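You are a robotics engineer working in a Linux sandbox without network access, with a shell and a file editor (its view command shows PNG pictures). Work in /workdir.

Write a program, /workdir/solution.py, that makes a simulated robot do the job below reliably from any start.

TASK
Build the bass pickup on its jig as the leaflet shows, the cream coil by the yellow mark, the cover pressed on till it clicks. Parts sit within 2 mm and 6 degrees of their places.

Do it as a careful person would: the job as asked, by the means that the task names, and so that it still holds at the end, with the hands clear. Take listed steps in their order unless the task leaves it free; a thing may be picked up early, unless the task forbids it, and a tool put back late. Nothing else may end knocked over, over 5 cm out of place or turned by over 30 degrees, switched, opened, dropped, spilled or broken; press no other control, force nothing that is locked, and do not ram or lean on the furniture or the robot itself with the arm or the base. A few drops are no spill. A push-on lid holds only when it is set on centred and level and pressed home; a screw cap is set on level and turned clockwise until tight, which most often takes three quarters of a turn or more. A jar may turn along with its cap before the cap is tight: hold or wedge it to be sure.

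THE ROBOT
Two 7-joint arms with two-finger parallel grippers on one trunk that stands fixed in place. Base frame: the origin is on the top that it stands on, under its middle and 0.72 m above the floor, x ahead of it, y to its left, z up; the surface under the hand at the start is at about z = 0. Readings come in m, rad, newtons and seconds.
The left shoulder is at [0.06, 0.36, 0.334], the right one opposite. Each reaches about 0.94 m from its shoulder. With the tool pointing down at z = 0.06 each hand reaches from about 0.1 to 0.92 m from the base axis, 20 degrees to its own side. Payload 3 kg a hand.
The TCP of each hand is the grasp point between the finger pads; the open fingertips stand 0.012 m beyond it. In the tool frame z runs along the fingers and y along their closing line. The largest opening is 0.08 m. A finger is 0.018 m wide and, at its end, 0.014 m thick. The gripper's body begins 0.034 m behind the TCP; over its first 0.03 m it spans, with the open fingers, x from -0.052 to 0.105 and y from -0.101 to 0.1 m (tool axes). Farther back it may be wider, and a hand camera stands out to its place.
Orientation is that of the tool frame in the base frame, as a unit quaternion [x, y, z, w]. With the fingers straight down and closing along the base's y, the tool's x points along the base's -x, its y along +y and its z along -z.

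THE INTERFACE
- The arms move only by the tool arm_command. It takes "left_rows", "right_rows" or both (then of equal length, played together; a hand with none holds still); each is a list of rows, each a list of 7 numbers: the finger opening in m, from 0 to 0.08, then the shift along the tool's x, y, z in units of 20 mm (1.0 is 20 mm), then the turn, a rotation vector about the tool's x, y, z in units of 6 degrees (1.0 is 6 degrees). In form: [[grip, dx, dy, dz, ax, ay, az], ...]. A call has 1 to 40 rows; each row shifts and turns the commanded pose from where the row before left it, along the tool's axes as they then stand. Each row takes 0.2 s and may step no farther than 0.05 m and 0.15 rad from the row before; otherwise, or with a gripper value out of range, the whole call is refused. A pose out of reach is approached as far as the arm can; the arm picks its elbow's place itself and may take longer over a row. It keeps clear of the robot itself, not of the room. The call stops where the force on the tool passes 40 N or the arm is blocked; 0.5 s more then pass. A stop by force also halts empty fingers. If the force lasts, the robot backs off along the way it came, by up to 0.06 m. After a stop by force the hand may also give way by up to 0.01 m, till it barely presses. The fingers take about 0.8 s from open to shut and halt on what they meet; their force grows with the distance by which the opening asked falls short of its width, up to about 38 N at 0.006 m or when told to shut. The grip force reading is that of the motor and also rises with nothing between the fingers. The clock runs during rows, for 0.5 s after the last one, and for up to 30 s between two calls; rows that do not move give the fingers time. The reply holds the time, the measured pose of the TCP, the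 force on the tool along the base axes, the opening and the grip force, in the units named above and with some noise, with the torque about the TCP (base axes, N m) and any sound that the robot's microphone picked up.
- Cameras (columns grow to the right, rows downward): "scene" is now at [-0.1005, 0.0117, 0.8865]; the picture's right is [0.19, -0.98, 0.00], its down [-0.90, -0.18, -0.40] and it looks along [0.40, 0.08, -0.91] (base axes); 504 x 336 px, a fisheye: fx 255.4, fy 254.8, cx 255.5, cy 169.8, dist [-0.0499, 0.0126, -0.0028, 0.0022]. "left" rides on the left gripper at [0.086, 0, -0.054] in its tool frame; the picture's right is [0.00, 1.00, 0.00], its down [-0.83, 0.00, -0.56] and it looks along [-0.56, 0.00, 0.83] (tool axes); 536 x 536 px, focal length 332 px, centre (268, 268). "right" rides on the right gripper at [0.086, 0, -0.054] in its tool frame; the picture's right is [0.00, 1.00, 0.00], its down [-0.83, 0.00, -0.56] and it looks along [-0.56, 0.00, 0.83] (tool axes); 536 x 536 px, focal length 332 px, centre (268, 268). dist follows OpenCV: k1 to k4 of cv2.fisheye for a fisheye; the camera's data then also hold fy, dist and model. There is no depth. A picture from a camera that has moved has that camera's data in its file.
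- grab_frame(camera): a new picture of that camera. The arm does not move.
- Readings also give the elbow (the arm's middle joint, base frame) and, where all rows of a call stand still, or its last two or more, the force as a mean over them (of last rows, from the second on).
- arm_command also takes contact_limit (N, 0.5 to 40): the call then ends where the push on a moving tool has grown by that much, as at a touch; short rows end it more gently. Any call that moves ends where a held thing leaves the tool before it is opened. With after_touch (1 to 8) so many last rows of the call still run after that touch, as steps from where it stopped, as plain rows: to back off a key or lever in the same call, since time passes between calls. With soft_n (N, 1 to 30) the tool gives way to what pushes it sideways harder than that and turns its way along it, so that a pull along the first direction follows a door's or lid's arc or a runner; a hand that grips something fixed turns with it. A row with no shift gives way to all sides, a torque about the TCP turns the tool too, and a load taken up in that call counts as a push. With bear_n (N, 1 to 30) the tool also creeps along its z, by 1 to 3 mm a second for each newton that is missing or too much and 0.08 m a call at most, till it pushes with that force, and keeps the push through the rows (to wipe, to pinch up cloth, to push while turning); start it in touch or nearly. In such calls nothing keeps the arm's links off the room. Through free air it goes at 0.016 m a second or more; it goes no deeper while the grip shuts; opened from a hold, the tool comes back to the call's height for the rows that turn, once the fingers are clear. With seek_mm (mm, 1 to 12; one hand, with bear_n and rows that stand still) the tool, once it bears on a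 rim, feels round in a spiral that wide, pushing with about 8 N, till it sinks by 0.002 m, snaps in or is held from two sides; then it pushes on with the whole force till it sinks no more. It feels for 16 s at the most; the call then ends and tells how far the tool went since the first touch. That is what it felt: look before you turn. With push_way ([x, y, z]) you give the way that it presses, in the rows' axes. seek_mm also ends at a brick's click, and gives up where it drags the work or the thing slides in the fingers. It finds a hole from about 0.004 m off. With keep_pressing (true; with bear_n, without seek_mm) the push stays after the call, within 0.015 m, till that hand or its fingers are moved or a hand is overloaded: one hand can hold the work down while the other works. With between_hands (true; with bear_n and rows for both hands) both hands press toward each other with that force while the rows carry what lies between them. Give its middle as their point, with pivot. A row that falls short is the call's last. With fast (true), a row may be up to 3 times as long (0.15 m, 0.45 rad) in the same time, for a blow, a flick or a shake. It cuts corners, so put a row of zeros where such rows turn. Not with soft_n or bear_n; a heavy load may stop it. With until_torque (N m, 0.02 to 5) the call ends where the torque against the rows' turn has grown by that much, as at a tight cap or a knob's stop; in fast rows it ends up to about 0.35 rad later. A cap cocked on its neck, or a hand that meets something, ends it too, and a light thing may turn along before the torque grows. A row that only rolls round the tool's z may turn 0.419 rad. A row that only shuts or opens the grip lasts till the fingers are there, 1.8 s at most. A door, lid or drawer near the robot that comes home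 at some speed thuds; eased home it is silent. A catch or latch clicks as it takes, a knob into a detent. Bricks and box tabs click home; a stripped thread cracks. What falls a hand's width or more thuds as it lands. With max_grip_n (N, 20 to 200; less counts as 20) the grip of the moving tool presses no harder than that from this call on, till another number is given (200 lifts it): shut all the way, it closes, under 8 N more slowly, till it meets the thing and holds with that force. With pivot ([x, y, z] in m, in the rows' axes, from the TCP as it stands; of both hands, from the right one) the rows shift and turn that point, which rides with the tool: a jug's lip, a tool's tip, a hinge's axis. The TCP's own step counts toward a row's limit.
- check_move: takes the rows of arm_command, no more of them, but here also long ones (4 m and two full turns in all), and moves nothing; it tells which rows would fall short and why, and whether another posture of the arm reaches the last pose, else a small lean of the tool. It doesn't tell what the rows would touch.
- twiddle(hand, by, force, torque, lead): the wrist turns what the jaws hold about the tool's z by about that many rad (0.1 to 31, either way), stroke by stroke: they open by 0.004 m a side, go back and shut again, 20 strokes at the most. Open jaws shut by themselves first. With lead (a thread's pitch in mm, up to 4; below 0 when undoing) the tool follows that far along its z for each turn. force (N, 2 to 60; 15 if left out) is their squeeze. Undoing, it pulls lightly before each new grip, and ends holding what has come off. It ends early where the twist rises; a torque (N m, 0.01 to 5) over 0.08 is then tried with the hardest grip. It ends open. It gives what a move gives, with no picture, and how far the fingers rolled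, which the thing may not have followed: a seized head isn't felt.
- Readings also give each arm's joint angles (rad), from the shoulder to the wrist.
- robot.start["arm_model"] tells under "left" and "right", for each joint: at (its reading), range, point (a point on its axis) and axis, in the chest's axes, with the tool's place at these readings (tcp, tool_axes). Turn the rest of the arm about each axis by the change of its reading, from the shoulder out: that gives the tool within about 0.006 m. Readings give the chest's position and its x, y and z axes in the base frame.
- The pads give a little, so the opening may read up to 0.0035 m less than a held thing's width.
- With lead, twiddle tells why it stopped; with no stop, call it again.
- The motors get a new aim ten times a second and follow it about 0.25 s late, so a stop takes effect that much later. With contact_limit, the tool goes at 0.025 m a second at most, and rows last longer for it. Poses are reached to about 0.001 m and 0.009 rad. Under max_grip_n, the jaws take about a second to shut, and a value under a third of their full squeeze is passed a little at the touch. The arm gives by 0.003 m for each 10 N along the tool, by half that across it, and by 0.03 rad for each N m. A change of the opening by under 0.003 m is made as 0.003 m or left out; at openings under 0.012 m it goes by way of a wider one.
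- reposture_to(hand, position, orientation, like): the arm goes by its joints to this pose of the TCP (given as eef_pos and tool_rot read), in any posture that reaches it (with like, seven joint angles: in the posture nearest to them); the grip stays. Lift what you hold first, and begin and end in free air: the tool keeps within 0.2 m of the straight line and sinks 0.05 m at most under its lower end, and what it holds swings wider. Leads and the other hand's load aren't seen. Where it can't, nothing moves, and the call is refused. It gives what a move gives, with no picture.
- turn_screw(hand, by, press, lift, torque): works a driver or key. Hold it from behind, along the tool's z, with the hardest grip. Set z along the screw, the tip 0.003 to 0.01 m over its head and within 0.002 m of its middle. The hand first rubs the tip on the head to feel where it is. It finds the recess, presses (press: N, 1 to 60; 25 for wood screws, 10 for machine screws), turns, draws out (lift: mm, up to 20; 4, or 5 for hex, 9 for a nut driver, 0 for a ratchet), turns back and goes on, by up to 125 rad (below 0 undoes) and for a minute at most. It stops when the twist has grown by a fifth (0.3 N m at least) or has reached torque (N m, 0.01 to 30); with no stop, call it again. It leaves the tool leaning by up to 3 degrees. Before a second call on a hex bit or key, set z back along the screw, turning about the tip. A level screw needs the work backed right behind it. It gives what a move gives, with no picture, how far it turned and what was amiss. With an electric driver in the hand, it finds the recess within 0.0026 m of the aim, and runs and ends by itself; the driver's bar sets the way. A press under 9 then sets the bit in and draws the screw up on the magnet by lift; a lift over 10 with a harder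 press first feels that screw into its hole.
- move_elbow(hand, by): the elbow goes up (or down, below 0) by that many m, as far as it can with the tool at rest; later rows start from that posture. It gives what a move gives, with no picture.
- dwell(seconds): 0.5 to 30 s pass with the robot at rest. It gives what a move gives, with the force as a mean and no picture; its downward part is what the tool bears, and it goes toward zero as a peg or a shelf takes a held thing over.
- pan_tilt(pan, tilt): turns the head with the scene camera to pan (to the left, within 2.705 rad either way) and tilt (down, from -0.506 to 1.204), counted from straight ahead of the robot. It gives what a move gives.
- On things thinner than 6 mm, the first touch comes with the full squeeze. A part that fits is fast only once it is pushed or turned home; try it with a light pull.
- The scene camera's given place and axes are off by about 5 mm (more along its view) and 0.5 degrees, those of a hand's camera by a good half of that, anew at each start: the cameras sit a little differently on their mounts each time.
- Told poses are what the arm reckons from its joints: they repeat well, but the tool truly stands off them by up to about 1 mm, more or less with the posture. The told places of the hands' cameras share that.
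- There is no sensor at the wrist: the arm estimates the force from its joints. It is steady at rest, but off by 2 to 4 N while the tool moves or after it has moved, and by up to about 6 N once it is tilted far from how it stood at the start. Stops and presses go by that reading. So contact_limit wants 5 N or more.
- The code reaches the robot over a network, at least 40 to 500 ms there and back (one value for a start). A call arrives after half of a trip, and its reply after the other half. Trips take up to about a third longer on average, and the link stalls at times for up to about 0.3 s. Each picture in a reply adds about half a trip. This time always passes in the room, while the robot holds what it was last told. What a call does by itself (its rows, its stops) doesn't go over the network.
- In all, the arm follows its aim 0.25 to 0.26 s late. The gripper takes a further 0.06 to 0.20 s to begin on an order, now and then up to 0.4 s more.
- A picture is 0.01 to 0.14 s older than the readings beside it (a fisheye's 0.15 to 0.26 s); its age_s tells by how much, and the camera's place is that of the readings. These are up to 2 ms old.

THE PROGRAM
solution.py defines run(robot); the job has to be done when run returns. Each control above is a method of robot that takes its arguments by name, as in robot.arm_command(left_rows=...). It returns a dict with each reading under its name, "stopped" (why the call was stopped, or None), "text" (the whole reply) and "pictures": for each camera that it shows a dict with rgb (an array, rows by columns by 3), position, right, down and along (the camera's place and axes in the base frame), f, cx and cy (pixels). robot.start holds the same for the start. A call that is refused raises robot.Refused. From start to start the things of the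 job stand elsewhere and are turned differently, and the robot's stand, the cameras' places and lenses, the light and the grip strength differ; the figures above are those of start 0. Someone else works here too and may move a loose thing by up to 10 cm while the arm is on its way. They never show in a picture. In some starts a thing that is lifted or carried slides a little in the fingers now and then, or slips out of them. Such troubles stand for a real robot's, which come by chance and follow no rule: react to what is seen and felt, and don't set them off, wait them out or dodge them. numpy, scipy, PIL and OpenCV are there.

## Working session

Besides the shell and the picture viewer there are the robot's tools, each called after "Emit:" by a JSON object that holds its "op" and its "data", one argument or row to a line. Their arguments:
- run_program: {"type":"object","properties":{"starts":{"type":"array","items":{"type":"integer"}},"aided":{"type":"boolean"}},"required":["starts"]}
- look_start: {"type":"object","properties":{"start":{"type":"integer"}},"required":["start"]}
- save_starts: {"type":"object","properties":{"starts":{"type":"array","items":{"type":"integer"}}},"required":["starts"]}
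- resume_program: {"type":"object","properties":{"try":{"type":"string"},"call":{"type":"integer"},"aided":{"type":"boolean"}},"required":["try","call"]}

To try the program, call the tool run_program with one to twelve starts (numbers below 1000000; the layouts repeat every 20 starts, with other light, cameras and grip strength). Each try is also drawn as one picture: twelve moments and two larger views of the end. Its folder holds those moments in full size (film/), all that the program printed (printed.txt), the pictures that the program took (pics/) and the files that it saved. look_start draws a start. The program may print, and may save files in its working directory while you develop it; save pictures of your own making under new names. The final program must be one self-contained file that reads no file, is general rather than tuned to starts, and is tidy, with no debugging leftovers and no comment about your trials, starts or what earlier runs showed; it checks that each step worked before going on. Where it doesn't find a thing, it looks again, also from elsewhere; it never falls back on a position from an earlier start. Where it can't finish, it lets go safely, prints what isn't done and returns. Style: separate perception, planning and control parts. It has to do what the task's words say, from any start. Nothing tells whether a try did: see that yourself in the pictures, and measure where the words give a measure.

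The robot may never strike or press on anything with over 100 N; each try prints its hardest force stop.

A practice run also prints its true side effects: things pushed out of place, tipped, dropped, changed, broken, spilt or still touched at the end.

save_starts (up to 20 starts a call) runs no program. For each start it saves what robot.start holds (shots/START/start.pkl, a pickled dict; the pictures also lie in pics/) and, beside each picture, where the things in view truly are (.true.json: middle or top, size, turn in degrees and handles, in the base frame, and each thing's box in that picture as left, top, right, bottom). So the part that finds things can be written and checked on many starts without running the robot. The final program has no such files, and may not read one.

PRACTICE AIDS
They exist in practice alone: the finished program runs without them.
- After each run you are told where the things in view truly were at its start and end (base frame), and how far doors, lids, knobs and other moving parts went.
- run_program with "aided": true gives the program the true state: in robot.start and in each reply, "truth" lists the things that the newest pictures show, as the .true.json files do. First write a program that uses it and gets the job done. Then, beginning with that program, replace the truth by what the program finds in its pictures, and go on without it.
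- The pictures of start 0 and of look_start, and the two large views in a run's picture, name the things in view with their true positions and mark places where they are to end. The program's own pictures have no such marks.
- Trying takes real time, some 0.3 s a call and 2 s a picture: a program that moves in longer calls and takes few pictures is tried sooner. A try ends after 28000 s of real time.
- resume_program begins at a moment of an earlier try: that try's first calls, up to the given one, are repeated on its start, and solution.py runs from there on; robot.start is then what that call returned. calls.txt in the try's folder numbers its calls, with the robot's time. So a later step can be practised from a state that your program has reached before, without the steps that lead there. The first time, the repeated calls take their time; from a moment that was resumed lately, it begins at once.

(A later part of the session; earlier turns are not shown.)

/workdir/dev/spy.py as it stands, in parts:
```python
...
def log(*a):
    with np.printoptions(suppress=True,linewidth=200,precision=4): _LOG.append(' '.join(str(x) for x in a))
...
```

Emit:
{"op": "run_program", "data": {
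  "starts": [12,0],
  "aided": true
}}

```text
start 12: the program ran to its end; ended at 627 s after 474 calls; force stops 0; side effects: none; picture: runs/012_start12/film.png
truly, at the start (base frame, m): pickup base plate middle [0.268, 0.265, 0.02], turned -92.0 degrees; ferrite bar middle [0.264, 0.15, 0.019], turned -92.0 degrees; cream coil middle [0.38, 0.245, 0.015], turned 40.0 degrees; red coil middle [0.372, 0.141, 0.015], turned 99.0 degrees; pickup cover middle [0.266, -0.37, 0.019], turned -45.0 degrees; boom microphone middle [0.48, -0.22, 0.287], turned 90.0 degrees; pedal leaflet middle [0.604, -0.07, 0.133], turned -90.0 degrees; pickup jig middle [0.29, -0.03, 0.027], turned -90.0 degrees; coil board middle [0.306, 0.209, 0.008], turned -92.0 degrees; pole board middle [0.268, -0.265, 0.008], turned -91.0 degrees; pickup leaflet middle [0.604, 0.355, 0.133], turned -90.0 degrees
truly, at the end (base frame, m): cream coil middle [0.278, -0.03, 0.035], turned 90.0 degrees; silver pole piece middle [0.278, -0.001, 0.033], turned -63.0 degrees; silver pole piece middle [0.278, -0.02, 0.033], turned -105.0 degrees; silver pole piece middle [0.278, -0.039, 0.033], turned -92.0 degrees; silver pole piece middle [0.278, -0.058, 0.033], turned -134.0 degrees; red coil middle [0.303, -0.029, 0.035], turned 90.0 degrees; gold pole piece middle [0.303, -0.039, 0.033], turned 153.0 degrees; gold pole piece middle [0.303, -0.001, 0.033], turned -27.0 degrees; gold pole piece middle [0.302, -0.058, 0.033], turned -91.0 degrees; gold pole piece middle [0.303, -0.02, 0.033], turned -77.0 degrees; pickup cover middle [0.29, -0.029, 0.032], turned -90.0 degrees; pickup jig middle [0.29, -0.03, 0.027], turned -90.0 degrees; pole board middle [0.268,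 -0.265, 0.008], turned -91.0 degrees; coil board middle [0.306, 0.209, 0.008], turned -92.0 degrees; boom microphone middle [0.48, -0.22, 0.287], turned 90.0 degrees; pedal leaflet middle [0.604, -0.07, 0.133], turned -90.0 degrees
#140 Setback: the ferrite bar has something in the fingers' way.
#474 The pickup is built.

start 0: the program ran to its end; ended at 752 s after 398 calls; force stops 0; side effects: none; picture: runs/012_start0/film.png
truly, at the start (base frame, m): pickup base plate middle [0.268, 0.339, 0.02], turned -87.0 degrees; ferrite bar middle [0.273, 0.224, 0.019], turned -87.0 degrees; cream coil middle [0.364, 0.311, 0.015], turned -9.0 degrees; red coil middle [0.394, 0.197, 0.015], turned -106.0 degrees; gold pole piece middle [0.353, -0.108, 0.011], turned -53.0 degrees; pickup cover middle [0.306, -0.258, 0.019], turned 121.0 degrees; boom microphone middle [0.48, -0.12, 0.287], turned 90.0 degrees; pedal leaflet middle [0.604, 0.03, 0.133], turned -90.0 degrees; pickup jig middle [0.29, 0.07, 0.027], turned -90.0 degrees; coil board middle [0.31, 0.286, 0.008], turned -87.0 degrees; pole board middle [0.27, -0.165, 0.008], turned -90.0 degrees; pickup leaflet middle [0.604, 0.455, 0.133], turned -90.0 degrees
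truly, at the end (base frame, m): silver pole piece middle [0.271, -0.047, 0.019], turned 35.0 degrees; silver pole piece middle [0.331, -0.069, 0.019], turned -80.0 degrees; silver pole piece middle [0.232, -0.255, 0.019], turned 34.0 degrees; silver pole piece middle [0.191, -0.201, 0.005], turned 88.0 degrees; gold pole piece middle [0.353, -0.108, 0.011], turned -53.0 degrees; gold pole piece middle [0.293, -0.139, 0.019], turned -90.0 degrees; gold pole piece middle [0.201, -0.141, 0.011], turned 122.0 degrees; pickup cover middle [0.306, -0.258, 0.019], turned 121.0 degrees; boom microphone middle [0.48, -0.12, 0.287], turned 90.0 degrees; pole board middle [0.27, -0.165, 0.008], turned -90.0 degrees; pedal leaflet middle [0.604, 0.03, 0.133], turned -90.0 degrees
#144 The ferrite bar is not on its seat.
#397 Setback: no ferrite bar is to be seen.
#397 Setback: the left arm found no way.
#397 Setback: the left arm found no way.
#397 Setback: the left arm found no way.
#397 Setback: the left arm found no way.
#397 Setback: the left arm found no way.
#397 Setback: the left arm found no way.
#397 Setback: the left arm found no way.
#397 Setback: the left arm found no way.
#397 Stopped: the ferrite bar could not be fitted.
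#398 Not done: ferrite bar, cream coil, red coil, silver pole piece, silver pole piece, silver pole piece, silver pole piece, gold pole piece, gold pole piece, gold pole piece, gold pole piece, cover.
```

```bash
cd /workdir; cat > dev/lg.sh <<'E'
#!/bin/sh
# key lines of a run's log
grep -v "^  #" /workdir/runs/$1/log.txt | sed 's/  */ /g; s/\[ /[/g; s/np.float64//g; s/array//g; s/ pole piece//g' | cut -c1-${2:-230}
E
chmod +x dev/lg.sh; dev/lg.sh 012_start12
```

```text
JIG left jig [290.1 -30. 0.3] s0.64 err [0.1 0. -0.2] yaw 0.1 tilt 0.0/0 [-0.2 -2.8 1.89 0.36 -0.19 0.29]
SURVEY (([0.2901, -0.27 ]),)
STOCK pole b[269, -265, 0]t0s0.71 cover[266, -370, 8]t0s0.75 silver[358, -148, 11]t0s1.44 silver[246, -239, 19]t0s1.32 silver[356, -266, 11]t0s1.28 silver[214, -258, 19]t0s1.01 gold p[311, -186, 19]t0s1.17 gold p[325, -255, 19]t0s
SURVEY (([0.2901, 0.21 ]),)
JIG right jig [290.1 -29.9 0.3] s0.64 err [0.1 0.1 -0.2] yaw 0.3 tilt 0.0/0 [-0.65 -3.42 -1.34 -0.12 0.11 -0.16]
STOCK pole b[269, -265, 0]t0s0.71 coil b[306, 209, 0]t0s0.59 cover[266, -370, 8]t0s0.75 red co[372, 141, 8]t0s0.77 cream [380, 245, 8]t0s0.69 base p[267, 265, 16]t0s0.61 ferrit[264, 151, 16]t0s0.61 silver[358, -148, 11]t0s1.44 sil
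===== base plate [0. 0. 20.]
GRASP right base plate [267.5 265.2 16. ] s0.61 err [-0.5 0.2 0. ] yaw 0.5 tilt 0.1/0 to the jig cost 0.0 open 62.0 pitch 0 hold [0. 0. 12.] head 88
SECOND True 0.73 [-0.25 0.01 -0. 0. -0. 0.07] err [-0.6 -0. 0. ] yaw 0.5 tilt 0.1/0
SECOND True 0.64 [-0.06 -0.04 0.07 -0. 0. 0.02] err [-0.5 -0.1 0.1] yaw 0.5 tilt 0.1/0
INHAND 0.64 0.64 [0.4 -0.02 -0.02 -0.01 -0.48 0.01] slid [0.63 0. -0.24 -0.07 -0.64 -0.07] err [-0.2 0.2 -0.3] yaw 0.3 tilt 0.5/0
JIGCHECK True 0.66 [-0.75 -0.09 0.05] err [0.1 0.3 -0.2] yaw 0.3 tilt 0.0/0
JIGCHECK True 0.67 [0.43 0.29 -0.07] err [0.2 0.2 -0.2] yaw 0.3 tilt 0.0/0
SEAT base plate ((0.52), ([0.06, 0.21, -1.47, 0.78, 0.85, 0.11])) [-0.08 0.48 0.59] err [0.2 0.2 0.3] yaw 0.3 tilt 0.0/0
===== ferrite bar [0. 0. 22.]
GRASP right ferrite bar [264.2 150.5 16. ] s0.61 err [0.2 0.5 0. ] yaw 0.6 tilt 0.0/0 to the jig cost 0.0 open 26.0 pitch 0 hold [0. 0. 12.] head 89
SECOND True 0.65 [-0.18 0.04 -0.02 0. 0. -0.04] err [0.1 0.3 -0. ] yaw 0.5 tilt 0.0/0
SURVEY (([0.2641, 0.1503]), ([0.12 , 0.1275]))
STOCK pole b[269, -265, 0]t0s0.71 coil b[306, 209, 0]t0s0.61 cover[266, -370, 8]t0s0.75 red co[372, 142, 8]t0s0.79 cream [380, 246, 8]t0s0.69 ferrit[264, 151, 16]t0s0.60 silver[358, -148, 11]t0s1.44 silver[246, -239, 19]t0s1.32 si
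PRINT Setback: the ferrite bar has something in the fingers' way.
GRASP right ferrite bar [264.2 151. 16. ] s0.60 err [0.2 1. 0. ] yaw 0.3 tilt 0.0/0 to the jig cost 1.3 open 26.0 pitch 0 hold [-9. 0. 12.] head 88
SECOND True 0.69 [-0.37 0.24 -0.07 -0. -0. 0.12] err [-0.1 0.7 -0.1] yaw 0.5 tilt 0.0/0
SECOND True 0.69 [-0.15 0. -0.01 -0. 0. 0.02] err [-0.1 0.5 -0.1] yaw 0.5 tilt 0.0/0
INHAND 0.88 0.88 [-0.06 -0. 0.04 -0.01 -0.19 0.12] slid [-0.08 -0.05 0.06 0.02 -0.18 -0.04] err [-0.1 0.3 0.2] yaw 0.5 tilt 0.3/0
JIGCHECK True 0.68 [0.03 0.06 -0.02] err [0.2 0.2 -0.2] yaw 0.3 tilt 0.0/0
INHAND 0.89 0.89 [-0.02 0.04 0.03 0.02 0.03 0.1 ] slid [0.18 -0. -0.11 -0.09 -0.04 -0.01] err [-0. 0.3 -0.1] yaw 0.6 tilt 0.3/0
JIGCHECK True 0.71 [0.08 -0.15 -0.08] err [0.2 0.1 -0.2] yaw 0.3 tilt 0.0/0
JIGCHECK True 0.69 [0.34 -0.14 0. ] err [0.1 0. -0.2] yaw 0.3 tilt 0.0/0
SEAT ferrite bar ((0.56), ([-0.75, -0.39, -0.65, 1.87, -0.18, -0.33])) [-0.33 0.52 0.42] err [0.1 -1. 0.3] yaw 0.3 tilt 0.0/0
===== cream coil [0. -12. 28.]
GRASP right cream coil [380.1 245.8 8. ] s0.69 err [0.1 0.8 -0.5] yaw 0.5 tilt 0.0/0 to the jig cost 0.6 open 37.5 pitch 0 hold [0. 0. 14.] head 40
SECOND True 0.77 [-1.36 -0.56 0.07 0. -0. 0.01] err [-0.6 -0.5 -0.4] yaw 0.5 tilt 0.0/0
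SECOND True 0.58 [0.25 0.01 -0.19 0. -0. 0.04] err [-0.4 -0.3 -0.6] yaw 0.5 tilt 0.0/0
INHAND 0.48 0.47 [-0.37 -0.07 -0.02 0.06 -1.12 0.06] slid [0.43 -0.02 -0.17 0.04 -0.87 0.12] err [-0. -1. -0.2] yaw 0.5 tilt 1.0/0
JIGCHECK True 0.69 [-0.88 0.24 0.25] err [0.2 0.3 -0.2] yaw 0.4 tilt 0.0/0
JIGCHECK True 0.68 [0.54 0.04 -0.08] err [0.2 0.1 -0.2] yaw 0.4 tilt 0.0/0
SEAT cream coil ((0.65), ([0.9 , -0.3 , -0.91, 1.32, 0.8 , 0.22])) [0.86 0.49 0.68] err [0.2 0.1 -0.2] yaw 0.4 tilt 0.0/0
===== red coil [0. 12. 28.]
GRASP right red coil [372.3 141.8 8. ] s0.79 err [0.3 0.8 -0.5] yaw -0.3 tilt 0.0/0 to the jig cost 0.1 open 37.5 pitch 0 hold [0. 0. 17.] head 99
SECOND True 0.75 [-0.88 0.55 -0.16 -0. 0. 0.17] err [-0.1 -0.2 -0.6] yaw -0.1 tilt 0.0/0
SECOND True 0.67 [0.06 0.02 -0.25 -0. -0. -0.01] err [-0.1 -0.1 -0.9] yaw -0.1 tilt 0.0/0
INHAND 0.5 0.51 [0.48 -0.12 -0.03 0.03 -0.89 0.05] slid [0.74 -0.09 -0.2 0.07 -1. 0.08] err [-0.5 0.2 -0.4] yaw 0.3 tilt 0.5/0
JIGCHECK True 0.69 [0.02 -0.29 0.11] err [0.1 0.1 -0.2] yaw 0.4 tilt 0.0/0
JIGCHECK True 0.66 [0.44 0.28 -0.04] err [0.2 0. -0.2] yaw 0.4 tilt 0.0/0
SEAT red coil ((0.64), ([0.03, -0.2 , -1.38, 2.4 , 1.19, 0.6 ])) [-0.31 3.84 1.75] err [0.2 0.1 -0.2] yaw 0.4 tilt 0.0/0
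===== silver [-28.5 -12. 33. ]
GRASP right silver [358.3 -148. 11.1] s1.44 err [0.3 0. 0.1] yaw 0.0 tilt 0.0/0 to the jig cost 0.0 open 23.5 pitch 0 hold [0. 0. 14.] head 90
SECOND True 0.65 [0.4 -0.43 -0.16 0. -0. 0. ] err [0.7 -0.4 -0.1] yaw 0.0 tilt 0.0/0
SECOND True 0.43 [-0.16 0.04 0.01 0. -0. -0. ] err [0.5 -0.4 -0.1] yaw 0.0 tilt 0.0/0
INHAND 0.32 0.52 [2.86 0.02 -0.65 0.02 5.31 -0.03] slid [2.86 0.02 -0.65 0.02 5.31 -0.03] err [-0.2 1.7 -1.6] yaw 0.0 tilt 5.3/0
JIGCHECK True 0.67 [0.37 0.31 -0.06] err [0.3 -0.1 -0.2] yaw 0.4 tilt 0.0/0
JIGCHECK True 0.69 [0.11 0.13 -0.06] err [0.3 -0.1 -0.2] yaw 0.3 tilt 0.0/0
SEAT silver ((0.58), ([0.45, -1.13, -1.18, 0. , -0. , 0. ])) [0.12 0.49 0.63] err [1.2 0.3 0.3] yaw 0.0 tilt 0.0/0
===== silver [-9.5 -12. 33. ]
GRASP right silver [356. -265.9 11.1] s1.28 err [1. -0.9 0.1] yaw 0.0 tilt 0.0/0 to the jig cost 0.3 open 23.5 pitch 0 hold [0. 0. 14.] head 120
SECOND True 0.4 [-0.26 0.37 -0.06 -0. -0. 0. ] err [0.7 -0.5 0.1] yaw 0.0 tilt 0.0/0
SECOND True 0.46 [-0.12 -0.08 -0.09 0. -0. -0. ] err [0.6 -0.6 -0. ] yaw 0.0 tilt 0.0/0
INHAND 0.36 0.51 [-1.17 0.02 1.31 0.03 6.82 0.05] slid [-1.17 0.02 1.31 0.03 6.82 0.05] err [-0.5 -1.9 1. ] yaw 0.0 tilt 7.1/0
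JIGCHECK True 0.67 [-1.02 0.06 0.33] err [0.4 0.2 -0.2] yaw 0.4 tilt 0.0/0
JIGCHECK True 0.7 [0.42 -0.1 -0.17] err [0.3 0.1 -0.2] yaw 0.4 tilt 0.0/0
SEAT silver ((0.57), ([0.53, -0.99, -1.68, 0. , -0. , 0. ])) [-0.14 0.53 0.7 ] err [1.3 0.5 0.3] yaw 0.0 tilt 0.0/0
===== silver [9.5 -12. 33. ]
GRASP left silver [246.2 -239.1 19. ] s1.32 err [0.2 -1.1 0. ] yaw 0.0 tilt 0.0/0 to the jig cost 0.0 open 23.5 pitch 0 hold [0. 0. 14.] head -90
SECOND True 0.49 [0.13 0.71 -0. 0. -0. 0. ] err [0.4 -0.4 0. ] yaw 0.0 tilt 0.0/0
SECOND True 0.44 [-0.17 -0.2 -0.04 -0. -0. -0. ] err [0.2 -0.6 0. ] yaw 0.0 tilt 0.0/0
INHAND 0.66 0.66 [0.1 -0.03 0.07 -0.05 1.12 -0.01] slid [-0.06 0.03 0.03 -0.05 3.4 0. ] err [0.3 -0.6 -0.6] yaw 0.0 tilt 1.2/0
JIGCHECK True 0.64 [-0.46 0.24 0.21] err [0.1 0.2 -0.2] yaw 0.1 tilt 0.0/0
JIGCHECK True 0.65 [-0.11 -0.12 0.01] err [0.1 0.2 -0.2] yaw 0.1 tilt 0.0/0
SEAT silver ((0.51), ([0.18, 0.06, -1.14, -0. , -0. , -0. ])) [0.85 0.29 0.39] err [0.1 -0.3 0.3] yaw 0.0 tilt 0.0/0
===== silver [28.5 -12. 33. ]
GRASP left silver [213.7 -257.8 19.1] s1.01 err [0.7 -0.8 0.1] yaw 0.0 tilt 0.0/0 to the jig cost 0.2 open 23.5 pitch 0 hold [0. 0. 14.] head -105
SECOND True 0.53 [-0.13 0.9 0.1 0. -0. 0. ] err [0.5 0.1 0.2] yaw 0.0 tilt 0.0/0
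SECOND True 0.56 [-0.26 -0.09 -0.01 0. 0. -0. ] err [0.3 0. 0.2] yaw 0.0 tilt 0.0/0
INHAND 0.66 0.75 [1.44 0. -0.78 -0.06 3.53 -0.02] slid [1.44 0. -0.78 -0.06 3.53 -0.02] err [-0.4 -1.5 -0.4] yaw 0.0 tilt 3.6/0
JIGCHECK True 0.63 [0.42 -0.1 -0.03] err [0.1 0.1 -0.2] yaw 0.1 tilt 0.0/0
JIGCHECK True 0.61 [-0.28 0.11 0.03] err [0.1 0.1 -0.2] yaw 0.1 tilt 0.0/0
SEAT silver ((0.43), ([0.21, 0.26, -0.64, -0. , 0. , 0. ])) [1.04 0.25 0.37] err [0.2 -0.4 0.3] yaw 0.0 tilt 0.0/0
===== gold [-28.5 12. 33. ]
GRASP left gold [311.1 -186.3 19. ] s1.17 err [0.1 -0.3 0. ] yaw 0.0 tilt 0.0/0 to the jig cost 0.0 open 23.5 pitch 0 hold [0. 0. 14.] head -90
SECOND True 0.68 [-0. 0.05 -0.05 0. -0. -0. ] err [0.1 -0.3 -0. ] yaw 0.0 tilt 0.0/0
SECOND True 0.71 [0.05 -0.08 -0.1 -0. 0. -0. ] err [0.1 -0.4 -0.1] yaw 0.0 tilt 0.0/0
INHAND 0.74 0.77 [0.81 0.22 0.33 -0.02 0.99 -0.06] slid [0.51 0.12 0.4 -0.07 2.91 0.01] err [0.4 -1. -0.7] yaw 0.0 tilt 0.9/1
JIGCHECK True 0.7 [0.62 0.1 -0.05] err [0.1 -0. -0.2] yaw 0.1 tilt 0.0/0
JIGCHECK True 0.6 [-0.39 0.09 0.09] err [0.2 0.1 -0.2] yaw 0.1 tilt 0.0/0
SEAT gold ((0.69), ([-0.78, 0.26, -0.39, -0. , 0. , -0. ])) [-0.21 1.02 2.59] err [-0.9 0.6 0.3] yaw 0.0 tilt 0.0/0
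===== gold [-9.5 12. 33. ]
GRASP left gold [291. -272.5 19. ] s0.96 err [-0. 0.5 0. ] yaw 0.0 tilt 0.0/0 to the jig cost 0.2 open 23.5 pitch 0 hold [0. 0. 14.] head -105
SECOND True 0.56 [-0.42 -1.19 -0.06 -0. 0. -0. ] err [-0.4 -0.7 -0. ] yaw 0.0 tilt 0.0/0
SECOND True 0.57 [-0.04 -0.11 -0.05 -0. 0. -0. ] err [-0.5 -0.8 -0.1] yaw 0.0 tilt 0.0/0
INHAND 0.7 0.76 [-0.03 0.13 -0.01 -0.05 0.77 -0.04] slid [0.59 0.08 -0.61 -0.08 3.46 -0.08] err [-0.3 -1.2 -0.2] yaw 0.0 tilt 1.0/0
JIGCHECK True 0.62 [-1.24 -0.17 -0.07] err [0.1 0.5 -0.2] yaw 0.1 tilt 0.0/0
JIGCHECK True 0.64 [0.01 0.27 0.05] err [0.2 0.4 -0.2] yaw 0.1 tilt 0.0/0
SEAT gold ((0.69), ([-0.34, 0.85, -0.94, -0. , 0. , 0. ])) [0.19 1.06 2.53] err [-0.8 -0. 0.3] yaw 0.0 tilt 0.0/0
===== gold [9.5 12. 33. ]
GRASP left gold [325. -255.4 19.1] s1.14 err [1. -0.4 0.1] yaw 0.0 tilt 0.0/0 to the jig cost 0.2 open 23.5 pitch 0 hold [0. 0. 14.] head -105
SECOND True 0.74 [-0.26 -0.09 -0.11 0. -0. 0. ] err [0.7 -0.5 -0. ] yaw 0.0 tilt 0.0/0
SECOND True 0.72 [-0.36 -0.17 -0.1 0. -0. -0. ] err [0.4 -0.7 -0.1] yaw 0.0 tilt 0.0/0
INHAND 0.72 0.81 [1.16 0.08 -0.34 0. 3.32 -0.05] slid [1.16 0.08 -0.34 0. 3.32 -0.05] err [-0.5 -1.7 -0.6] yaw 0.0 tilt 3.4/1
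JIGCHECK True 0.65 [-0.54 -0.22 -0.01] err [0.1 0.6 -0.2] yaw 0.1 tilt 0.0/0
JIGCHECK True 0.65 [0.17 0.11 0.02] err [0.2 0.6 -0.2] yaw 0.1 tilt 0.0/0
SEAT gold ((0.69), ([-0.17, 0.62, 0.53, -0. , -0. , 0. ])) [0.27 1.04 2.48] err [-0.8 1.1 0.3] yaw 0.0 tilt 0.0/0
===== gold [28.5 12. 33. ]
GRASP left gold [291.2 -238.6 19. ] s0.98 err [0.2 0.4 -0. ] yaw 0.0 tilt 0.0/0 to the jig cost 0.0 open 23.5 pitch 0 hold [0. 0. 14.] head -90
SECOND True 0.61 [0.02 -0.01 -0.09 0. 0. -0. ] err [0.3 0.4 -0.1] yaw 0.0 tilt 0.0/0
SECOND True 0.49 [-0.07 -0.7 0.02 -0. -0. 0. ] err [0.2 -0.3 -0.1] yaw 0.0 tilt 0.0/0
INHAND 0.79 0.84 [0.61 0.14 0.08 -0.02 1.04 -0.01] slid [1.65 0.05 -0.64 0.02 2.96 -0.06] err [0.4 -1.6 -0.2] yaw 0.0 tilt 1.0/0
JIGCHECK True 0.67 [0.76 -0.16 -0.11] err [0.1 0.3 -0.2] yaw 0.1 tilt 0.0/0
JIGCHECK True 0.62 [0.03 0.18 0.07] err [0.2 0.3 -0.2] yaw 0.1 tilt 0.0/0
SEAT gold ((0.68), ([-0.13, 0.48, -0.84, 0. , 0. , -0. ])) [0.55 0.96 2.29] err [-0.8 -0.2 0.3] yaw 0.0 tilt 0.0/0
===== cover [0. 0. 21.]
GRASP left cover [266.1 -369.9 8. ] s0.75 err [0.2 0.1 0.5] yaw -0.2 tilt 0.1/0 to the jig cost 0.5 open 68.0 pitch 0 hold [0. 0. 20.] head -45
SECOND True 0.77 [0.7 -0.06 -0.29 0. -0. -0.05] err [-0.3 0.6 0.2] yaw -0.2 tilt 0.1/0
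SECOND True 0.67 [0.03 0.12 0.06 0. -0. -0.11] err [-0.4 0.5 0.3] yaw -0.3 tilt 0.1/0
INHAND 0.06 0.65 [0.25 0.04 -10. 0.06 -0.49 -0.03] slid [0.25 0.04 -10. 0.06 -0.49 -0.03] err [-0.5 0. 0.3] yaw -0.1 tilt 0.5/0
JIGCHECK True 0.39 [0.53 0.44 0.8 ] err [0.3 0.2 -0.2] yaw 0.4 tilt 0.0/0
INHAND 0.65 0.64 [0.06 -0.02 -0.01 0.05 -0.08 -0.06] slid [0.05 -0. -0. 0.03 -0.07 -0.03] err [-0.4 0. -0.4] yaw 0.1 tilt 0.4/1
JIGCHECK False 0.37 [-1.43 0.24 0.69] err [0.3 0.2 -0.2] yaw 0.4 tilt 0.0/0
JIG left jig [290.2 -29.8 0.3] s0.64 err [0.2 0.2 -0.2] yaw 0.2 tilt 0.0/0 [-0.2 -2.8 1.89 0.36 -0.19 0.29]
JIGCHECK True 0.55 [-0.22 -0.1 -0.07] err [0.1 0.2 -0.2] yaw 0.2 tilt 0.0/0
SEAT cover ((0.58), ([-0.72, -0.02, -0.17, 0.64, -0.46, 0.18])) [-0.6 0.35 0.29] err [0.1 -0.8 -0.2] yaw 0.2 tilt 0.0/0
PRINT The pickup is built.
cpu 41.022812071000004 calls 474
```

```bash
cd /workdir; cat > dev/calls.sh <<'E'
#!/bin/sh
awk -v a=$2 -v b=$3 '/^  #/{n=substr($1,2)+0} n>=a&&n<=b' /workdir/runs/$1/log.txt | sed 's/  */ /g; s/\[ /[/g; s/np.float64//g; s/array//g' | if [ -z "$4" ]; then sed 's/ q \[[^]]*\]//' | grep -v "every row is in reach"; else cat; fi | cut -c1-260
E
chmod +x dev/calls.sh; dev/calls.sh 012_start0 112 146; dev/calls.sh 012_start0 385 398 q;  dev/calls.sh 012_start12 108 120
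```

```text
 #112 arm_c r t=186.4 [289.9 89.4 102.2] F [-1.0, 0.89, -0.69] gap 79.9 0.1 
 #114 PIC right
 #116 arm_c r t=191.2 [307. 79.2 101.7] F [-0.79, 0.45, -0.83] gap 79.9 0.1 
 #118 PIC right
JIGCHECK True 0.72 [0.08 0.15 0.01] err [0.2 -0.2 -0. ] yaw -0.0 tilt 0.0/0
SEAT base plate ((0.5), ([0.38, -0.21, -1.04, 0.16, 0.35, 0.22])) [-0.02 0.47 0.6 ] err [0.2 -0.2 0.5] yaw -0.0 tilt 0.0/0
===== ferrite bar [0. 0. 22.]
 #120 arm_c r t=196.2 [273.3 222.9 100.4] F [0.14, 0.86, -0.3] gap 26.4 0.0 
GRASP right ferrite bar [273.3 223.2 16.7] s0.66 err [0.3 -0.7 0.7] yaw -0.3 tilt 0.7/0 to the jig cost 0.0 open 26.0 pitch 0 hold [0. 0. 12.] head 93
 #122 PIC right
SECOND True 0.69 [-0.64 -0.28 0.03 -0. 0. 0.04] err [0.6 -1.4 0.8] yaw -0.2 tilt 0.7/0
 #123 arm_c r t=200.3 [273.2 223.2 60.6] F [-0.8, 1.2, -0.4] gap 26.4 0.0 {'contact_limit': 8.0} 
 #125 PIC right
SECOND True 0.75 [-0.09 -0.2 0.17 0. 0. -0.11] err [0.8 -1.4 0.9] yaw -0.4 tilt 0.7/0
 #126 arm_c r t=204.8 [273.3 222.5 30. ] F [-0.1, 0.0, -1.1] gap 26.4 0.0 {'contact_limit': 8.0} 
 #127 arm_c r t=206.6 [273.4 222.3 29.9] F [-0.12, -0.04, -1.11] gap 11.2 37.9 
 #128 arm_c r t=208.2 [273.2 222.6 95.9] F [-1.3, 0.3, -0.7] gap 11.2 37.9 
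 #130 arm_c r t=210.4 [289.5 69. 76.9] F [-0.5, -1.3, -1.0] gap 11.2 38.5 
 #132 PIC right
INHAND 0.88 0.9 [0.09 -0.1 -0.15 0.01 0.05 0.05] slid [1.34 -0.09 -1.17 -0.01 -0.6 0.02] err [0.7 -1.6 0.4] yaw 0.3 tilt 0.2/0
JIGCHECK True 0.68 [-0.18 0.06 0.17] err [0.2 -0.1 -0. ] yaw 0.0 tilt 0.0/0
 #133 arm_c r t=213.1 [289.6 69. 76.4] F [-0.1, -0.9, -0.9] gap 11.2 38.3 
 #134 arm_c r t=218.1 [289.9 69.1 37. ] F [-0.8, 0.8, -0.8] gap 11.2 38.0 {'contact_limit': 8.0} 
 #135 arm_c r t=219.4 [289.9 69.1 37. ] F [-0.95, 0.99, -1.12] gap 14.2 0.2 
 #136 arm_c r t=220.8 [289.6 68.2 96.2] F [0.2, 0.3, -0.2] gap 14.2 0.0 
 #138 arm_c r t=222.5 [289.8 89.1 102.4] F [-0.42, 0.12, -0.09] gap 79.9 0.0 
 #140 PIC right
 #142 arm_c r t=227.3 [307.3 79.6 102.3] F [0.0, 0.11, -1.72] gap 79.9 0.1 
 #144 PIC right
JIGCHECK True 0.52 [0.4 -0.26 -0.02] err [0.2 -0.2 -0. ] yaw 0.0 tilt 0.0/0
SEAT ferrite bar None [0.12 0.54 0.53] err [4.2 -0.2 -32.5] yaw 3.0 tilt 0.0/0
PRINT The ferrite bar is not on its seat.
SURVEY (([0.2902, 0.0698]), ([0.12 , 0.1275]))
 #146 arm_c r t=232.2 [289.9 69.7 166.4] F [-0.44, 0.5, -0.2] gap 79.9 0.1 
 #385 PIC left
 #386 check every row is in reach
 #387 arm_c l t=727.3 [401.3 -341.3 165.7] F [-1.68, 1.0, -1.0] gap 79.9 0.0 q [-1.64, -1.05, 2.4, 1.09, 0.9, 1.23, 1.52] 
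 #389 PIC left
 #390 check every row is in reach
 #391 arm_c l t=735.9 [401.6 -301.5 165.5] F [-0.5, -0.19, -1.41] gap 79.9 0.0 q [-1.58, -0.97, 2.46, 1.19, 0.37, 1.2, -1.4] 
 #393 PIC left
 #394 check every row is in reach
 #395 arm_c l t=741.5 [442. -341.4 165.5] F [-1.39, 0.97, -2.15] gap 79.9 0.1 q [-1.66, -1.0, 2.52, 1.18, 0.56, 0.93, -3.08] 
 #397 PIC left
STOCK pole b[270, -166, 0]t0s0.69 coil b[311, 284, 0]t0s0.67 cover[305, -258, 8]t0s0.60 red co[394, 197, 8]t0s0.81 cream [364, 311, 8]t0s0.76 silver[191, -201, 5]t90s1.37 silver[231, -255, 19]t0s1.08 silver[330, -69, 19]t0s0.92 silver[270, -46, 19]t0s0.80 gold
PRINT Setback: no ferrite bar is to be seen.
SURVEY (([0.2738, 0.2225]), ([0.12 , 0.1275]))
PRINT Setback: the left arm found no way.
SURVEY (([0.2738, 0.2225]), ([0.12 , 0.1275]))
PRINT Setback: the left arm found no way.
SURVEY (([0.2738, 0.2225]), ([0.12 , 0.1275]))
PRINT Setback: the left arm found no way.
SURVEY (([0.2738, 0.2225]), ([0.12 , 0.1275]))
PRINT Setback: the left arm found no way.
SURVEY (([0.2738, 0.2225]), ([0.12 , 0.1275]))
PRINT Setback: the left arm found no way.
SURVEY (([0.2738, 0.2225]), ([0.12 , 0.1275]))
PRINT Setback: the left arm found no way.
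SURVEY (([0.2738, 0.2225]), ([0.12 , 0.1275]))
PRINT Setback: the left arm found no way.
SURVEY (([0.2738, 0.2225]), ([0.12 , 0.1275]))
PRINT Setback: the left arm found no way.
PRINT Stopped: the ferrite bar could not be fitted.
 #398 arm_c l t=752.2 [442. -341.4 165.5] F [-1.26, 0.87, -2.12] gap 79.9 0.2 q [-1.66, -1.0, 2.52, 1.18, 0.55, 0.93, -3.08] 
PRINT Not done: ferrite bar, cream coil, red coil, silver pole piece, silver pole piece, silver pole piece, silver pole piece, gold pole piece, gold pole piece, gold pole piece, gold pole piece, cover.
cpu 134.879480782 calls 398
 #108 arm_c r t=156.5 [290.2 -29.4 35.1] F [-0.1, 0.4, -0.5] gap 47.1 31.0 {'contact_limit': 8.0} 
 #109 arm_c r t=157.9 [290.1 -29.4 35.1] F [-0.03, 0.33, 0.07] gap 56.1 0.0 
 #110 arm_c r t=159.3 [290. -30.2 96.9] F [-0.3, 0.4, -1.2] gap 56.1 0.1 
 #112 arm_c r t=160.6 [290.1 -10.7 103.1] F [-0.08, -0.53, -0.81] gap 80.1 0.1 
 #114 PIC right
 #116 arm_c r t=164.4 [307.1 -20.4 102.8] F [-2.1, 1.06, -0.7] gap 80.1 0.0 
 #118 PIC right
JIGCHECK True 0.67 [0.43 0.29 -0.07] err [0.2 0.2 -0.2] yaw 0.3 tilt 0.0/0
SEAT base plate ((0.52), ([0.06, 0.21, -1.47, 0.78, 0.85, 0.11])) [-0.08 0.48 0.59] err [0.2 0.2 0.3] yaw 0.3 tilt 0.0/0
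===== ferrite bar [0. 0. 22.]
 #120 arm_c r t=168.4 [264.3 149.7 100.2] F [0.11, 0.19, -0.94] gap 26.2 0.2 
GRASP right ferrite bar [264.2 150.5 16. ] s0.61 err [0.2 0.5 0. ] yaw 0.6 tilt 0.0/0 to the jig cost 0.0 open 26.0 pitch 0 hold [0. 0. 12.] head 89
```

```bash
cd /workdir && wc -l src/* && cat src/a_geometry.py src/b_parts.py
```

```text
  123 src/a_geometry.py
  146 src/b_parts.py
  212 src/c_vision.py
  277 src/d_finding.py
   63 src/e_kinematics.py
  294 src/f_planning.py
   89 src/g_control.py
  418 src/h_task.py
 1622 total
"""Builds the bass pickup on its jig: base plate, ferrite bar, coils, pole pieces and cover."""
import copy
import itertools
from dataclasses import dataclass

import cv2
import numpy as np
from scipy import fft, ndimage, optimize
from scipy.spatial.transform import Rotation

MM = 0.001
UP = np.array([0.0, 0.0, 1.0])


class Setback(Exception):
    """Something went wrong that another attempt may put right."""


# ======================================================================== geometry
# A pose is a 4 x 4 matrix. Lengths are in metres and angles in degrees.

def shift(x=0.0, y=0.0, z=0.0):
    pose = np.eye(4)
    pose[:3, 3] = x, y, z
    return pose


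def turn(axis, degrees):
    pose = np.eye(4)
    i, j = {"x": (1, 2), "y": (2, 0), "z": (0, 1)}[axis]
    c, s = np.cos(np.radians(degrees)), np.sin(np.radians(degrees))
    pose[i, i], pose[i, j], pose[j, i], pose[j, j] = c, -s, s, c
    return pose


def nudge(step):
    """The pose for three shifts and a rotation vector."""
    pose = shift(*step[:3])
    pose[:3, :3] = cv2.Rodrigues(np.asarray(step[3:], float))[0]
    return pose


def step_of(pose):
    """The inverse of nudge."""
    return np.r_[pose[:3, 3], Rotation.from_matrix(pose[:3, :3]).as_rotvec()]


def inverse(pose):
    result = np.eye(4)
    result[:3, :3] = pose[:3, :3].T
    result[:3, 3] = -pose[:3, :3].T @ pose[:3, 3]
    return result


def carry(pose, points):
    return np.asarray(points) @ pose[:3, :3].T + pose[:3, 3]


def unit(vectors):
    return vectors / np.maximum(np.linalg.norm(vectors, axis=-1, keepdims=True), 1e-12)


def wrap(degrees, period=360.0):
    return (degrees + period / 2) % period - period / 2


def yaw_of(pose):
    return np.degrees(np.arctan2(pose[1, 0], pose[0, 0]))


def tilt_of(pose):
    return np.degrees(np.arccos(np.clip(pose[2, 2], -1, 1)))


def distance(a, b):
    return np.linalg.norm(a[:3, 3] - b[:3, 3])


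def angle(a, b):
    return np.degrees(np.arccos(np.clip((np.trace(a[:3, :3].T @ b[:3, :3]) - 1) / 2, -1, 1)))


def mismatch(a, b):
    """How far apart two poses put a point that lies 40 mm from their origin."""
    return np.hypot(distance(a, b), 0.04 * np.radians(angle(a, b)))


def tool_down(position, heading, pitch=0.0):
    """Fingers down and the camera facing along heading; pitch makes the camera look more steeply."""
    return shift(*position) @ turn("z", heading) @ turn("y", 180 + pitch)


def heading_of(tool):
    return np.degrees(np.arctan2(-tool[0, 1], tool[1, 1]))


def raised(pose, height):
    return shift(z=height) @ pose


def at_least(pose, height):
    return raised(pose, max(height - pose[2, 3], 0.0))


def box(x, y, z):
    """A box between pairs of bounds in mm: the pose of its middle, with axes as long as its half edges."""
    low, high = np.transpose([x, y, z]) * MM
    return shift(*(low + high) / 2) @ np.diag([*(high - low) / 2, 1.0])


def corners_of(block):
    return carry(block, list(itertools.product((-1, 1), repeat=3)))


def separation(first, second):
    """The gap between each of the first boxes and each of the second; below zero where they overlap."""
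    a, b = np.broadcast_arrays(np.swapaxes(first[:, None, :3], -1, -2), np.swapaxes(second[None, :, :3], -1, -2))
    edges, between = np.concatenate([a[..., :3, :], b[..., :3, :]], -2), b[..., 3:, :] - a[..., 3:, :]
    crossed = np.cross(a[..., :3, None, :], b[..., None, :3, :]).reshape(*a.shape[:2], 9, 3)
    axes = np.swapaxes(unit(np.concatenate([edges, crossed + 1e-11], -2)), -1, -2)
    return (np.abs(between @ axes).sum(-2) - np.abs(edges @ axes).sum(-2)).max(-1)


# ======================================================================== the parts
# A flat part's frame lies in the middle of its underside, x along its length, z up.
# A pole piece's frame lies in its middle, z along its axis. Figures here are in millimetres.

PINS = [(x, y) for x in (-39.5, 39.5) for y in (-12.0, 12.0)]
BORES = (-28.5, -9.5, 9.5, 28.5)
RACK_HOLES = [(x, y) for x in (-95.0, -61.0, -27.0, 7.0) for y in (-23.0, 23.0)]
RESTS = [(-80, 5), (-30, 5), (38, 3), (82, 3)]
TOP = [(0, 0, 1), (0, 0, 1)]


def line(start, end, faces=TOP, spacing=3.0, radius=0.0):
    """Samples of a straight edge, one per row: point, tangent, the normals of the two faces that
    meet there, and a radius that is not zero where the edge is the outline of a round rod."""
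    start, end = np.array(start, float), np.array(end, float)
    count = max(2, round(np.linalg.norm(end - start) / spacing))
    return [[*(start + (end - start) * (i + 0.5) / count) * MM, *unit(end - start), *faces[0], *faces[1], radius * MM]
            for i in range(count)]


def circle(x, y, z, radius, count, facing=1):
    return [[(x + radius * np.cos(a)) * MM, (y + radius * np.sin(a)) * MM, z * MM, -np.sin(a), np.cos(a), 0,
             0, 0, facing, 0, 0, facing, 0] for a in (np.arange(count) + 0.5) * 2 * np.pi / count]


def polygon(corners, z, spacing=3.0):
    return [row for a, b in zip(corners, corners[1:] + corners[:1]) for row in line((*a, z), (*b, z), TOP, spacing)]


def rectangle(length, width, z, spacing=3.0):
    x, y = length / 2, width / 2
    return polygon([(-x, -y), (x, -y), (x, y), (-x, y)], z, spacing)


def skirt(length, width, z=0.0, spacing=6.0):
    """The lower edges of a box, each seen only together with its side."""
    rows = rectangle(length, width, z, spacing)
    return [[*row[:6], row[4], -row[3], 0, row[4], -row[3], 0, 0] for row in rows]


def rod(x, y, low, high, radius, spacing):
    return [row for side in (-1, 1) for row in line((x, y, low), (x, y, high), TOP, spacing, side * radius)]


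def holes(places, z, radius, count):
    return [row for x, y in places for row in circle(x, y, z, radius, count)]


def plate_edges():
    rows = holes(PINS, 2, 1.95, 10)
    for side in (-1, 1):
        rows += line((side * 45.2, -23, 2), (side * 45.2, 23, 2))
        rows += line((-34, side * 23.7, 8), (34, side * 23.7, 8)) + line((-34, side * 21.9, 8), (34, side * 21.9, 8), spacing=6)
        rows += line((37, side * 24, 2), (44, side * 24, 2)) + line((-37, side * 24, 2), (-44, side * 24, 2))
    return rows


def bar_edges():
    rows = skirt(67.8, 12.3)
    for side in (-1, 1):
        rows += line((-33, side * 6.15, 6), (33, side * 6.15, 6)) + line((side * 33.9, -5, 6), (side * 33.9, 5, 6), spacing=0.6)
    return rows


def coil_edges():
    return (rectangle(88.6, 23.6, 13) + skirt(88.6, 23.6) + holes([(x, 0) for x in BORES], 13, 4.5, 12)
            + holes([(-39.5, 0), (39.5, 0)], 13, 1.6, 8))


def cover_edges():
    return (rectangle(95.6, 53.6, 23) + skirt(95.6, 53.6, 0.6) + holes(PINS, 23, 1.8, 6)
            + holes([(x, y) for x in BORES for y in (-12, 12)], 23, 4.95, 10))


def jig_edges():
    mark = polygon([(-14.8, -44.2), (14.8, -44.2), (0, -30.95)], 20.2, 1.5)
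    return rectangle(140.7, 89.8, 18.85) + mark + [row for x, y in PINS for row in rod(1.009 * x, 1.009 * y, 23, 46, 1.59, 3)]


def pole_edges():
    ends = [[*row[:9], row[4], -row[3], 0, 0] for end in (-1, 1) for row in circle(0, 0, end * 10.8, 4.5, 16, end)]
    return ends + rod(0, 0, -10, 10, 4.75, 3)


def pole_board_edges():
    rack = polygon([(-111, -37), (24, -37), (24, 37), (-111, 37)], 16, 4)
    return rack + holes(RACK_HOLES, 16, 5, 8) + rectangle(240, 125, 8, 5)


def coil_board_edges():
    rests = [row for x, half in RESTS[2:] for side in (-half, half) for y in (-55, -33)
             for row in line((x + side, y, 16), (x + side, y + 8, 16), spacing=1.5)]
    return rests + rectangle(240, 170, 8, 6)


def block(length, width, low, high, x=0.0, y=0.0):
    return box((x - length / 2, x + length / 2), (y - width / 2, y + width / 2), (low, high))


def patch(xs, ys, z):
    return [(x, y, z) for x in xs for y in ys]


class Part:
    """A kind of thing: its size, its edges, some points that show its colour and the boxes that it fills."""

    def __init__(self, name, size, edges, spots=(), boxes=None):
        self.name, (self.length, self.width, self.height) = name, np.array(size) * MM
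        self.edges, self.spots = np.array(edges, float), np.array(spots, float) * MM
        self.boxes = np.array(boxes or [block(size[0], size[1], 0, size[2])])


ALONG = range(-30, 31, 10)
JIG = Part("jig", (140, 90, 20), jig_edges(), patch((-3, 0, 3), (-41, -38), 20),
           [block(140, 90, 0, 20)] + [block(3, 3, 20, 53, *pin) for pin in PINS])
POLE_BOARD = Part("pole board", (240, 125, 16), pole_board_edges(), (), [block(240, 125, 0, 8), block(135, 74, 8, 16, -43.5)])
COIL_BOARD = Part("coil board", (240, 170, 16), coil_board_edges(), (),
                  [block(240, 170, 0, 8)] + [block(2 * half, 30, 8, 16, x, -40) for x, half in RESTS])
PLATE = Part("base plate", (90, 48, 8), plate_edges(), patch(ALONG, (-16, 16), 2),
             [block(90, 48, 0, 2), block(70, 2, 2, 8, y=-23), block(70, 2, 2, 8, y=23)])
BAR = Part("ferrite bar", (68, 12, 6), bar_edges(), patch(ALONG, (-2, 2), 6))
CREAM, RED = (Part(f"{colour} coil", (88, 23.5, 13), coil_edges(), patch(ALONG, (-8.3, 8.3), 13)) for colour in ("cream", "red"))
SILVER, GOLD = (Part(f"{colour} pole piece", (9.5, 9.5, 22), pole_edges(), patch((-2, 0, 2), (-2, 0, 2), 11),
                     [block(9, 9, -11, 11)]) for colour in ("silver", "gold"))
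COVER = Part("cover", (96, 54, 23), cover_edges(), patch(ALONG, (-22, 0, 22), 23),
             [block(96, 54, 9, 23)] + [block(96, 2, 0, 9, y=y) for y in (-26, 26)] + [block(2, 54, 0, 9, x) for x in (-47, 47)])
POLES = (SILVER, GOLD)
BOARDS = (POLE_BOARD, COIL_BOARD)
JIG_GREY = np.array(patch(range(-60, 61, 20), (-25, 0, 30), 20)) * MM
JIG_MARK = block(26, 12, 20, 20, y=-39)
PIN_TIPS = 53 * MM
TABLE = block(3000, 3000, -100, 0)

# The gripper in its tool frame; a finger's y counts from the face of its pad.
FINGER = np.array([box((-9, 9), (0, 14), (-6, 12)), box((-10, 10), (6, 20), (-13, -6)), box((-12, 12), (7, 27), (-38, -13))])
HAND = np.array([box((-17, 17), (-100, 100), (-50, -34)), box((-30, 30), (-100, 100), (-100, -50)),
                 box((-52, 0), (-22, 22), (-100, -46)), box((0, 106), (-23, 23), (-90, -42)),
                 box((-48, 48), (-48, 48), (-290, -100))])
FINGERTIP = 12 * MM


def fingers(opening):
    one = shift(y=opening / 2) @ FINGER
    return np.concatenate([one, turn("z", 180) @ one])
```

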